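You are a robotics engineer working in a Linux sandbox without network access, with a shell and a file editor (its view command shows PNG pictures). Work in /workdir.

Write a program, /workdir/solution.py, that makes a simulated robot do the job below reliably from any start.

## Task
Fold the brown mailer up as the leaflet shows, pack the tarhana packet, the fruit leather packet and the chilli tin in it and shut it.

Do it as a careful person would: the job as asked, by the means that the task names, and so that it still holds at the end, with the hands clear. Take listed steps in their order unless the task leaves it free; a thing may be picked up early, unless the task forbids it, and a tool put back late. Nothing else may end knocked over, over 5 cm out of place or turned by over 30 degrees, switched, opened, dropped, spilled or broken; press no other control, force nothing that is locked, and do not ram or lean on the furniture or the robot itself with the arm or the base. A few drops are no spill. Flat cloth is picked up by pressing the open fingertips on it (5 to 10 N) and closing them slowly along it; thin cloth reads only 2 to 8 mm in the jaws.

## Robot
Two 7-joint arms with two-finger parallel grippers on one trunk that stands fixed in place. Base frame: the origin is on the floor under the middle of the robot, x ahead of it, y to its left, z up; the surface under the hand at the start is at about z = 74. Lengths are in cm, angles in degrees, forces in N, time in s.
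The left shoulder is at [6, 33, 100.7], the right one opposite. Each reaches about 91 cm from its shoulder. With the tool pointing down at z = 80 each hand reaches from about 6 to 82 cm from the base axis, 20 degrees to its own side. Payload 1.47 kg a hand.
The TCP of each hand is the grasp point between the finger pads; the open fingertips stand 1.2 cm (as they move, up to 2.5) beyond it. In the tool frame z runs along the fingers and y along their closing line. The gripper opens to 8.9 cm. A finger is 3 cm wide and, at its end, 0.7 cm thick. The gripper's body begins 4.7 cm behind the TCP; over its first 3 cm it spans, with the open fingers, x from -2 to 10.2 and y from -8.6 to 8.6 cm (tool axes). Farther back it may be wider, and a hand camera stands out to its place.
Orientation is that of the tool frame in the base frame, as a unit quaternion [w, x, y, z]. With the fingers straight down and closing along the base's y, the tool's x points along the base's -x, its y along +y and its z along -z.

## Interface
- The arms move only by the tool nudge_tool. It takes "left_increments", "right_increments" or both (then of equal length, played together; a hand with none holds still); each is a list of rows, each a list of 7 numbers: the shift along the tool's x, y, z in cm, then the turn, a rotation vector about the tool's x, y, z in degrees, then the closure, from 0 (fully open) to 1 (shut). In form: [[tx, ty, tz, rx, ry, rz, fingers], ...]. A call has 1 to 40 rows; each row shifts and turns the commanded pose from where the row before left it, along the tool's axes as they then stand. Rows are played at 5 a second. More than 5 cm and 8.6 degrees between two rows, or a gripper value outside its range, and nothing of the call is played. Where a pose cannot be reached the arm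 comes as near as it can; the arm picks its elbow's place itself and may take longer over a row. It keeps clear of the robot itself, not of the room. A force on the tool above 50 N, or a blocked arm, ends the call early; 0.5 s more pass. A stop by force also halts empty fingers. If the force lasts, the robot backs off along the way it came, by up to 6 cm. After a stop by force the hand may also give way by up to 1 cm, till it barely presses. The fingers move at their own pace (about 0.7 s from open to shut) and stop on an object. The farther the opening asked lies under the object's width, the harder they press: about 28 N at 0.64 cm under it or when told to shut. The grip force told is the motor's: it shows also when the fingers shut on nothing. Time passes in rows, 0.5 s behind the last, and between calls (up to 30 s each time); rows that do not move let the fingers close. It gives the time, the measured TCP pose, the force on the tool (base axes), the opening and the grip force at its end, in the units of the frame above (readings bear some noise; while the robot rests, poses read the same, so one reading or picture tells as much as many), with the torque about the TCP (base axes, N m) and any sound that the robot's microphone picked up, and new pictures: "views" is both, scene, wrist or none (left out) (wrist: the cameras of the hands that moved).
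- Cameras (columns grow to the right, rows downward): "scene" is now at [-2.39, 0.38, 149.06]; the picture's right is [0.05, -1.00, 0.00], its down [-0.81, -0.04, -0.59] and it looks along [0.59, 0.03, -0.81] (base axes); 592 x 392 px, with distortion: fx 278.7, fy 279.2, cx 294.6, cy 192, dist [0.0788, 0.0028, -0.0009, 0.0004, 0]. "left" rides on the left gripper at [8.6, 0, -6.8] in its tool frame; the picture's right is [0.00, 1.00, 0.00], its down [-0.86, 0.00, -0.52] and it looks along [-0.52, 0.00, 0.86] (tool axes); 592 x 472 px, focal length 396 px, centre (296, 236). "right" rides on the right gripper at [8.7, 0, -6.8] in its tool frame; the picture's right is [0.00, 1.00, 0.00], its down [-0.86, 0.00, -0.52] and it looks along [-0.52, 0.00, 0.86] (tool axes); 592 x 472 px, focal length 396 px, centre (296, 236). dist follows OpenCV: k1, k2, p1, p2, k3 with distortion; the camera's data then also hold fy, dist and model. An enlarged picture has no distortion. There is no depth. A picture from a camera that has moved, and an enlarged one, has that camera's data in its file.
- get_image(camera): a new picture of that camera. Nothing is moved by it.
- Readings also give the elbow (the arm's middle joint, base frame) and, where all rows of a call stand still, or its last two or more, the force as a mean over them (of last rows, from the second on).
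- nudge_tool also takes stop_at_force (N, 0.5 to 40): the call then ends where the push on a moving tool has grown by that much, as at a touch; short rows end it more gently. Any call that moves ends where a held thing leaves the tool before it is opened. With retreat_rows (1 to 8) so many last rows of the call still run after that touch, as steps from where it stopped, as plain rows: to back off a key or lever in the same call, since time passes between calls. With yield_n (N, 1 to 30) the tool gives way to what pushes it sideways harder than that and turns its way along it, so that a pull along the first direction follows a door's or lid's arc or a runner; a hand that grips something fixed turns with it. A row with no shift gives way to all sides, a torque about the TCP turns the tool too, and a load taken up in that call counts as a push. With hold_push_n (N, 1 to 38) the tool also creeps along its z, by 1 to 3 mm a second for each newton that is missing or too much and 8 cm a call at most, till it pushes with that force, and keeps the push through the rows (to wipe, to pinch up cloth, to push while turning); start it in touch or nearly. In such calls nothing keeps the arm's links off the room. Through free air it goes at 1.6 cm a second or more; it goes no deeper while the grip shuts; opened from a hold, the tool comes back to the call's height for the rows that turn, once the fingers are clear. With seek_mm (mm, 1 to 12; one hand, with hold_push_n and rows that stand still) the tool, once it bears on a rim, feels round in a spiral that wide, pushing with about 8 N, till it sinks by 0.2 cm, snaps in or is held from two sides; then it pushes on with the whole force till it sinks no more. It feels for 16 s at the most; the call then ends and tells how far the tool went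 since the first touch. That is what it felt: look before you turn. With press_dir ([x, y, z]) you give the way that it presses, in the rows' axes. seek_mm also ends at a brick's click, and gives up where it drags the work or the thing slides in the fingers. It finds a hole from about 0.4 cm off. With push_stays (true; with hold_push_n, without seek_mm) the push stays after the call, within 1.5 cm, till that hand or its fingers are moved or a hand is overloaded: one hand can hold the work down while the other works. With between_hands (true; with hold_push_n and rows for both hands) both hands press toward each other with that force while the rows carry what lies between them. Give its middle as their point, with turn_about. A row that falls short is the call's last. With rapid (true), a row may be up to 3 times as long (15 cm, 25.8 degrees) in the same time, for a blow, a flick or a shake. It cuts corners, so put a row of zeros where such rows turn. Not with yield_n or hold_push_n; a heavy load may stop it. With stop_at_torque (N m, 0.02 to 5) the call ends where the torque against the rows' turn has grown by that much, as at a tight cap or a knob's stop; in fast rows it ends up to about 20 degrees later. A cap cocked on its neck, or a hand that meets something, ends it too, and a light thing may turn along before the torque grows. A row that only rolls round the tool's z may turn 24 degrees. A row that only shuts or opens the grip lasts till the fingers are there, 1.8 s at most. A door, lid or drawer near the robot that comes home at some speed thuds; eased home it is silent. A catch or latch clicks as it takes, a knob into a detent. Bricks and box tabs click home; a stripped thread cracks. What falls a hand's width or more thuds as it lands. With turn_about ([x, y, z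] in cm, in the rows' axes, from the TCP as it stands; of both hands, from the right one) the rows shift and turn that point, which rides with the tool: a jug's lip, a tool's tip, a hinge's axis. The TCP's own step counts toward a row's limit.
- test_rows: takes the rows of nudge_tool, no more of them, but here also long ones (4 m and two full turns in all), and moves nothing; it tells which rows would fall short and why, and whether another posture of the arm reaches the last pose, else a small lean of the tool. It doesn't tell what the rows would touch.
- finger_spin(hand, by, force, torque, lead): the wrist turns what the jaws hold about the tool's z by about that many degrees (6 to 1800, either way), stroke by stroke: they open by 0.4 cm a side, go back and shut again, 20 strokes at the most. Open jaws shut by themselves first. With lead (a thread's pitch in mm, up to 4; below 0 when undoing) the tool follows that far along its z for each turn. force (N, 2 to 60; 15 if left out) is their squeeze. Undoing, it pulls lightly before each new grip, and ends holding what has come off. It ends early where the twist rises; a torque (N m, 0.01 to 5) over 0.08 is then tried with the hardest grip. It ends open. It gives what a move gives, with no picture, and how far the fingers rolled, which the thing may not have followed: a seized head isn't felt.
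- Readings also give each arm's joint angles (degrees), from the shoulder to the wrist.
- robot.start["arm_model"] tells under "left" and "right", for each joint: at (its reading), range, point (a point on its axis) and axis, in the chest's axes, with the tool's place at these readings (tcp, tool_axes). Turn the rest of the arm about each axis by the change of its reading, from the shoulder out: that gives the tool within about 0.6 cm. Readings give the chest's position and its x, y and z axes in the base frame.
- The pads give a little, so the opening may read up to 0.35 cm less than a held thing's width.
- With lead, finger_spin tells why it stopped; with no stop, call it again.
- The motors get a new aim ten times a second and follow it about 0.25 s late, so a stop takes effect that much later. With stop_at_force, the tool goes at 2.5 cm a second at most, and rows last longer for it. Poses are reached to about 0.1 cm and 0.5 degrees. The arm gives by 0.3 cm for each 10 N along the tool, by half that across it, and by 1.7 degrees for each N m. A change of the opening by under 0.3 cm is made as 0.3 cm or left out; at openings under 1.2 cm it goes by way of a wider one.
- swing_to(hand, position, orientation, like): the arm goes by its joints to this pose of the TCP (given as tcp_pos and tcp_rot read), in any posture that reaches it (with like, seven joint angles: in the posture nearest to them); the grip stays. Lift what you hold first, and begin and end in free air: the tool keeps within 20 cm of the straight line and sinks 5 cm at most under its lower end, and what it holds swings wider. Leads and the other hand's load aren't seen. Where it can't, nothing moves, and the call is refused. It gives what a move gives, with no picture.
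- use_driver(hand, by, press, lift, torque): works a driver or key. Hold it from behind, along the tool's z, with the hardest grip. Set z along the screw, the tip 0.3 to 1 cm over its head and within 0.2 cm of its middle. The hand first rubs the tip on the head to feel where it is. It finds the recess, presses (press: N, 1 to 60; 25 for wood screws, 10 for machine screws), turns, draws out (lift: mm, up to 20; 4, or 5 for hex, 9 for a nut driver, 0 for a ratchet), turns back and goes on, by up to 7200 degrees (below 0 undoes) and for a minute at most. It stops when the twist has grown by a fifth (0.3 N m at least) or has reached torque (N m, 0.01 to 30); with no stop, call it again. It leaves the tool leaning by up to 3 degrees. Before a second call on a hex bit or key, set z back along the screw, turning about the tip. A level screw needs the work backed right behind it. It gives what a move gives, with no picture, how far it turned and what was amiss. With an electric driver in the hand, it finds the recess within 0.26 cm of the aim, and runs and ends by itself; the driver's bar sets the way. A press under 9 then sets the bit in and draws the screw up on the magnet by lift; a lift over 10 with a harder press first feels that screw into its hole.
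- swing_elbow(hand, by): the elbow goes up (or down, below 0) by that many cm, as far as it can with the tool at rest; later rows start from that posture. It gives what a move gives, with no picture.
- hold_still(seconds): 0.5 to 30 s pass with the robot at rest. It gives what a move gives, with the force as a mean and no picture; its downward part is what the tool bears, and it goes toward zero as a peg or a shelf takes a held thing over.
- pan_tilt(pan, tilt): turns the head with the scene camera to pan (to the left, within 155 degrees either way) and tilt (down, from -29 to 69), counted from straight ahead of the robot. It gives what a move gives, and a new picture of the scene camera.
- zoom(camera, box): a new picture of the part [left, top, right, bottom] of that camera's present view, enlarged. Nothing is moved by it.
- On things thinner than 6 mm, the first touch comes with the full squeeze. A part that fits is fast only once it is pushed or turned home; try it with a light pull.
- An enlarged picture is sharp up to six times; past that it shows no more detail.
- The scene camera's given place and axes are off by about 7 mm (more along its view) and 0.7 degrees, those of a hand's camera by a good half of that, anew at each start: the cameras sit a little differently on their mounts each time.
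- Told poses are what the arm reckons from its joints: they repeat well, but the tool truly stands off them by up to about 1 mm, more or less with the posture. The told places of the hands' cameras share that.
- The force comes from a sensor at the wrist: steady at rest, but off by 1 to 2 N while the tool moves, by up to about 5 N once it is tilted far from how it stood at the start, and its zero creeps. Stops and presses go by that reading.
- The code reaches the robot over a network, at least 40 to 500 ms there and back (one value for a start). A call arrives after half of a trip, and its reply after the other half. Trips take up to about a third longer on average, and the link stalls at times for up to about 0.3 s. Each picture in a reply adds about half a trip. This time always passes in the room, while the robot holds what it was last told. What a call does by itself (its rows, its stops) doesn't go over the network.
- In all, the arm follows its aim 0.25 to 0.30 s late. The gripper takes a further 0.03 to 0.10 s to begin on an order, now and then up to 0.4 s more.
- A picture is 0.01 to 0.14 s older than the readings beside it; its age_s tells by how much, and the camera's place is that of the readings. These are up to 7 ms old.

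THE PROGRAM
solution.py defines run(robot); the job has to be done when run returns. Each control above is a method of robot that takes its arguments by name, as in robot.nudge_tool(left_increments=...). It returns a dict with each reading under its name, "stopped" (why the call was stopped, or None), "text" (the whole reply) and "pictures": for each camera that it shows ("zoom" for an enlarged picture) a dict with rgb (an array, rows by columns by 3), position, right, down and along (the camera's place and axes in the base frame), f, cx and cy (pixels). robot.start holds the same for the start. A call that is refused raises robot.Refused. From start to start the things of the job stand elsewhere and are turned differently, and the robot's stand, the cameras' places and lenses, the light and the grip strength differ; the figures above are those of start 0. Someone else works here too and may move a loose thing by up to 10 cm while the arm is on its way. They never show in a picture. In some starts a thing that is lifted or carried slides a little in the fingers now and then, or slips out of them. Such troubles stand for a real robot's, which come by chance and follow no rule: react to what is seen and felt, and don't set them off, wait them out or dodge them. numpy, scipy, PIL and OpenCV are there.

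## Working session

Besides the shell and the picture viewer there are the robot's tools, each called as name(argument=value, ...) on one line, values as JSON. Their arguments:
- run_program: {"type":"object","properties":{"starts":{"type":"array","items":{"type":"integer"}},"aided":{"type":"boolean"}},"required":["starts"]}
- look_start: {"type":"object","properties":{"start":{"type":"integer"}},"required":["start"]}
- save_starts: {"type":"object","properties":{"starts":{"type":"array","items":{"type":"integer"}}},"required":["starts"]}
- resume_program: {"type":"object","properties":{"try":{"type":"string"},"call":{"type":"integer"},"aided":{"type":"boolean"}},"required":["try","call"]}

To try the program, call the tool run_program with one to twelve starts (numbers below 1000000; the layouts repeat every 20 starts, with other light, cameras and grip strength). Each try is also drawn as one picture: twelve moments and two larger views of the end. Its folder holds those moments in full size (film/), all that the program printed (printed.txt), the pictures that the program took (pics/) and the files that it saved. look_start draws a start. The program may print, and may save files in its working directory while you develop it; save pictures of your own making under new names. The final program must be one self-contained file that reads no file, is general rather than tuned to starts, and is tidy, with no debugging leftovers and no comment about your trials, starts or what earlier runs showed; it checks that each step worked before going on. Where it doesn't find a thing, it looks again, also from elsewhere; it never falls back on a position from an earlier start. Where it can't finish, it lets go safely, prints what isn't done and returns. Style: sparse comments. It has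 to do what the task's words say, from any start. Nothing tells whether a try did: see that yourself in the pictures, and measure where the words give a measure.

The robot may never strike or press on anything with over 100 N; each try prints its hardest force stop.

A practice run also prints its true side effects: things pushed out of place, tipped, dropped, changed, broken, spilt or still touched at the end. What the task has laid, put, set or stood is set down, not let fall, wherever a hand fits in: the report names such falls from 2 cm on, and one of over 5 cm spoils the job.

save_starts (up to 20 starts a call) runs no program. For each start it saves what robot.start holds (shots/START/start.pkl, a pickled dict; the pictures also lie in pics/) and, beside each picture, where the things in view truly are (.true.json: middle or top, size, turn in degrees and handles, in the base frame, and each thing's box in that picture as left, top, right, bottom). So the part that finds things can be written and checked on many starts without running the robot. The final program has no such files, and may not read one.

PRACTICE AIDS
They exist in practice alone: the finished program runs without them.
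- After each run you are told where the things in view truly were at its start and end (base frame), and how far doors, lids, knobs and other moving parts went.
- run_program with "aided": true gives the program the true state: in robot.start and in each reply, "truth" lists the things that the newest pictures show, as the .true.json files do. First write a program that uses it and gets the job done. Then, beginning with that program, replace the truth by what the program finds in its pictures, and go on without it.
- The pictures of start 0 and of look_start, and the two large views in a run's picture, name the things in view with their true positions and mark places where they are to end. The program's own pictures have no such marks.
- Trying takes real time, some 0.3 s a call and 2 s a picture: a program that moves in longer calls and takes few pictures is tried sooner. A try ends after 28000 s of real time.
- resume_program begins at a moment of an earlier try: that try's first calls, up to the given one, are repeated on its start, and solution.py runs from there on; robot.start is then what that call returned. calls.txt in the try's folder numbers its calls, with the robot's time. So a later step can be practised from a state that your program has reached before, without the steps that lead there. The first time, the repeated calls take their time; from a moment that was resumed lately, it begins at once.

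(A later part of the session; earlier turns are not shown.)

View /workdir/v/a.png

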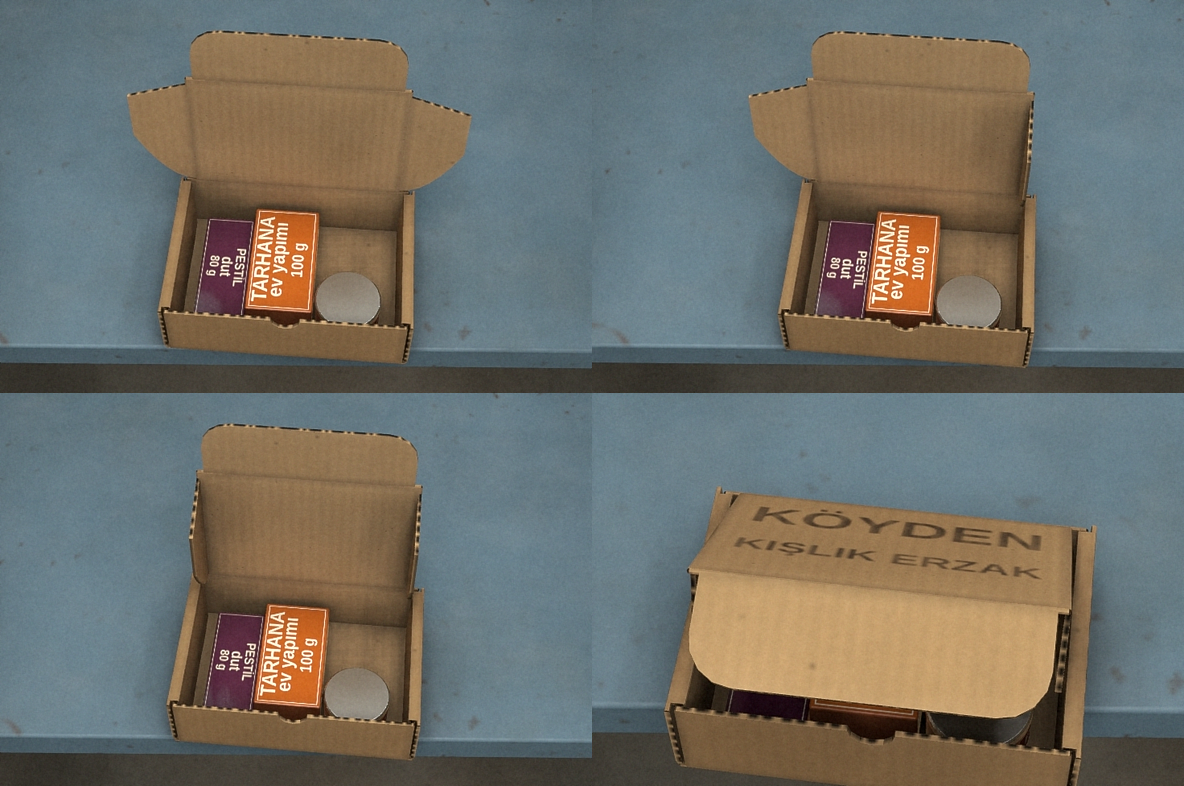

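```bash
cd /workdir && sed -n '1,/== ears/p' runs/050_start12/log.txt | grep -v 'ready/ready\|retire\|pinch\|hold' | cut -c1-125; sed -n '/== pack_all/,/== wings/p' runs/050_start12/log.txt | grep -v 'ready/ready\|retire\|hold' | cut -c1-110
```

```text
[147 299s]     back/overbend_back r e [ 0.  -0.   0.1] F [ 0.9 -0.1  1.4] o 0.0 22.6 [ 32  27   9 108  -5  46  46] 
[148 301s]     back/overbend_back r e [ 0.3 -0.1  0.4] F [ 3.2 -1.5  5.2] o 0.0 22.0 [ 33  29   8 108  -6  44  47] 
[149 304s]     back/overbend_back r e [ 0.7 -0.1  1.5] F [ 3.5 -5.9 20.5] o 0.0 21.9 [ 33  29   8 109  -6  42  47] OFF
[151 321s]     back/overbend_back r e [ 0.   0.  -0.1] F [ 0.   0.2 -1. ] o 0.0 21.9 [ 29  16   5 103 -16  48  46] 
[152 322s]     back/overbend_back r e [-0.  -0.  -0.1] F [ 0.   0.1 -1. ] o 0.0 22.5 [ 29  13   6  96 -14  57  44] 
[153 323s]     back/overbend_back l e [ 0.1  0.1 -0. ] F [ 0.1 -0.3 -0.9] o 0.0 21.9 [  3   8  10 143  59  40  49] 
[156 327s] locate pose [ 44.1   0.5 -92.7] err [-0.1  0.1 -0.7] (B99 lid-4) rbe=-34/-35
[156 327s] == back pose [ 44.1   0.5 -92.7] err [-0.1  0.1 -0.7] (B99 lid-4)
[157 327s] locate pose [ 44.1   0.5 -92.7] err [-0.1  0.1 -0.7] (B99 lid-4) rbe=-34/-35
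[166 346s]     ears/fold_ears l e [-0.1 -0.1  0. ] F [-0.1  0.3 -0.4] o 0.0 22.9 [ -6  11   8 153  77  55 -70] 
[167 350s]     ears/fold_ears l e [-0.1 -0.   0. ] F [ 0.4  0.6 -0.3] o 0.0 22.5 [  0  20  14 140  84  49 -64] 
[169 357s]     ears/fold_ears l e [-0.2 -0.  -0. ] F [-0.3  0.2 -0.4] o 0.0 22.8 [ -4  18  10 143  78  54 -65] 
[170 359s]     ears/fold_ears l e [-0.2 -0.  -0. ] F [-0.1  0.2 -0.5] o 0.0 22.8 [-10  14   4 143  66  61 -64] 
[171 362s]     ears/fold_ears l e [-0.1 -0.  -0.2] F [-0.2  0.5 -0.3] o 0.0 22.6 [ -3  36   8 111  66  57 -49] 
[172 367s]     ears/fold_ears l e [-0.2 -0.   0. ] F [-0.5  0.6 -0.1] o 0.0 22.7 [ -1  26  14 130  79  49 -59] 
[174 374s]     ears/fold_ears l e [-0.1 -0.  -0.1] F [-0.2 -0.1 -0.4] o 0.0 23.3 [ -5  28  10 129  72  54 -59] 
[175 376s]     ears/fold_ears l e [-0.1 -0.1 -0. ] F [-0.5  0.   0.1] o 0.0 22.8 [-10  24   6 129  64  61 -58] 
[179 382s] locate pose [ 43.9   0.4 -92.9] err [-0.1  0.  -0.9] (B92 lid-4) lfe=88/88 lbe=84/88 rbe=-34/-35
[188 399s]     ears/fold_ears r e [0. 0. 0.] F [1.7 0.9 2.4] o 0.0 22.2 [ -4   8  11 158  89  52 -73] 
[189 404s]     ears/fold_ears r e [0. 0. 0.] F [2.  0.3 2.7] o 0.0 22.2 [  2  18  15 143  94  46 -66] 
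[191 411s]     ears/fold_ears r e [ 0.  0. -0.] F [1.8 0.8 2.3] o 0.0 22.7 [ -2  15  12 148  88  50 -68] 
[192 412s]     ears/fold_ears r e [-0.  0.  0.] F [2.1 0.7 2.8] o 0.0 23.1 [ -9   9   5 150  75  57 -65] 
[193 415s]     ears/fold_ears r e [-0.  -0.  -0.1] F [1.6 0.6 2.5] o 0.0 22.9 [ -3  33   9 117  73  53 -52] 
[194 421s]     ears/fold_ears r e [-0.  0.  0.] F [1.1 0.6 2.8] o 0.0 22.5 [  1  24  15 134  88  46 -61] 
[196 428s]     ears/fold_ears r e [-0.   0.  -0.1] F [1.6 0.7 2.6] o 0.0 22.4 [ -3  24  11 134  81  50 -61] 
[197 429s]     ears/fold_ears r e [-0.1  0.1  0. ] F [1.8 1.  2.3] o 0.0 22.4 [ -9  19   6 136  72  58 -60] 
[200 435s] == ears pose [ 43.9   0.4 -92.9] err [0.1 0.  0.1] (B92 lid-4) lbe=84/88
[328 709s] == pack_all pose [ 43.4   0.4 -94.1] err [-0.2  0.1 -0.1] (B92 lid-4) lt=86/90 li=93/90
[329 709s] locate pose [ 43.5   0.3 -94.1] err [-0.1  0.  -0.1] (B92 lid-4) lfe=90/88 lo=90/90 lt=86/90 li=93/
[333 716s]     wings/fold_wing l e [-0.1 -0.1  0.1] F [-0.2  0.1 -0.3] o 4.0 0.3 [ 10   9  16 116  28  51 -85]
[334 718s]     wings/fold_wing l e [-0.  -0.1  0.1] F [ 0.2 -0.5  0. ] o 0.32 25.5 [ 10   9  16 116  28  50 -8
[338 726s]     wings/fold_wing r e [-0.1 -0.1  0.1] F [1.2 0.7 2.6] o 0.0 22.0 [ -8  15  10 129  73  62 -49] 
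[339 731s]     wings/fold_wing r e [-0.1 -0.1  0.1] F [0.3 0.  2.4] o 0.0 21.9 [ -2   8  16 138  84  54 -50] 
[341 739s]     wings/fold_wing r e [-0.1  0.  -0. ] F [1.5 1.  2.7] o 0.0 21.6 [ -6   7  12 139  79  59 -51] 
[342 740s]     wings/fold_wing r e [-0.1  0.   0. ] F [1.4 0.6 2.7] o 0.0 22.2 [-13   3   5 140  68  68 -50] 
[343 742s]     wings/fold_wing l e [0. 0. 0.] F [ 0.1  0.3 -1.1] o 3.0 0.1 [  6   3  13 109  27  66 -84] 
[346 746s] locate pose [ 43.2   0.3 -94.6] err [-0.1  0.  -0.6] (B92 lid-5) lfe=90/88 lbe=90/88 lo=90/90 lt=86
[350 754s]     wings/fold_wing r e [ 0.1 -0.1 -0. ] F [0.5 0.4 1. ] o 4.0 0.1 [ 13   6  14 121  30  46 -78] 
[351 756s]     wings/fold_wing r e [ 0.1 -0.1  0.1] F [ 0.3 -1.1  3.6] o 0.32 24.7 [ 13   6  14 121  30  45 -7
[355 763s]     wings/fold_wing l e [-0.  -0.1  0. ] F [-0.6  0.  -0.5] o 0.0 22.6 [ -8  22  10 119  65  67 -46
[356 768s]     wings/fold_wing l e [ 0.1 -0.   0.1] F [-1.3  1.4 -0.1] o 0.0 22.8 [ -3  14  15 131  74  60 -49
[358 775s]     wings/fold_wing l e [0.1 0.1 0.1] F [-0.5  0.  -0.5] o 0.0 23.4 [ -7  14  12 130  69  64 -50] 
[359 776s]     wings/fold_wing l e [-0.  -0.   0.1] F [-0.3  0.3 -0.3] o 0.0 22.4 [-14  12   6 128  61  74 -49
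[360 778s]     wings/fold_wing r e [-0.1  0.  -0.2] F [0.9 0.4 0.8] o 3.0 0.1 [ 10  -2  11 115  27  62 -76] 
[362 781s] == wings pose [ 43.2   0.3 -94.6] err [-0.  -0.1  0.4] (B92 lid-5) lt=86/90 li=93/90
```

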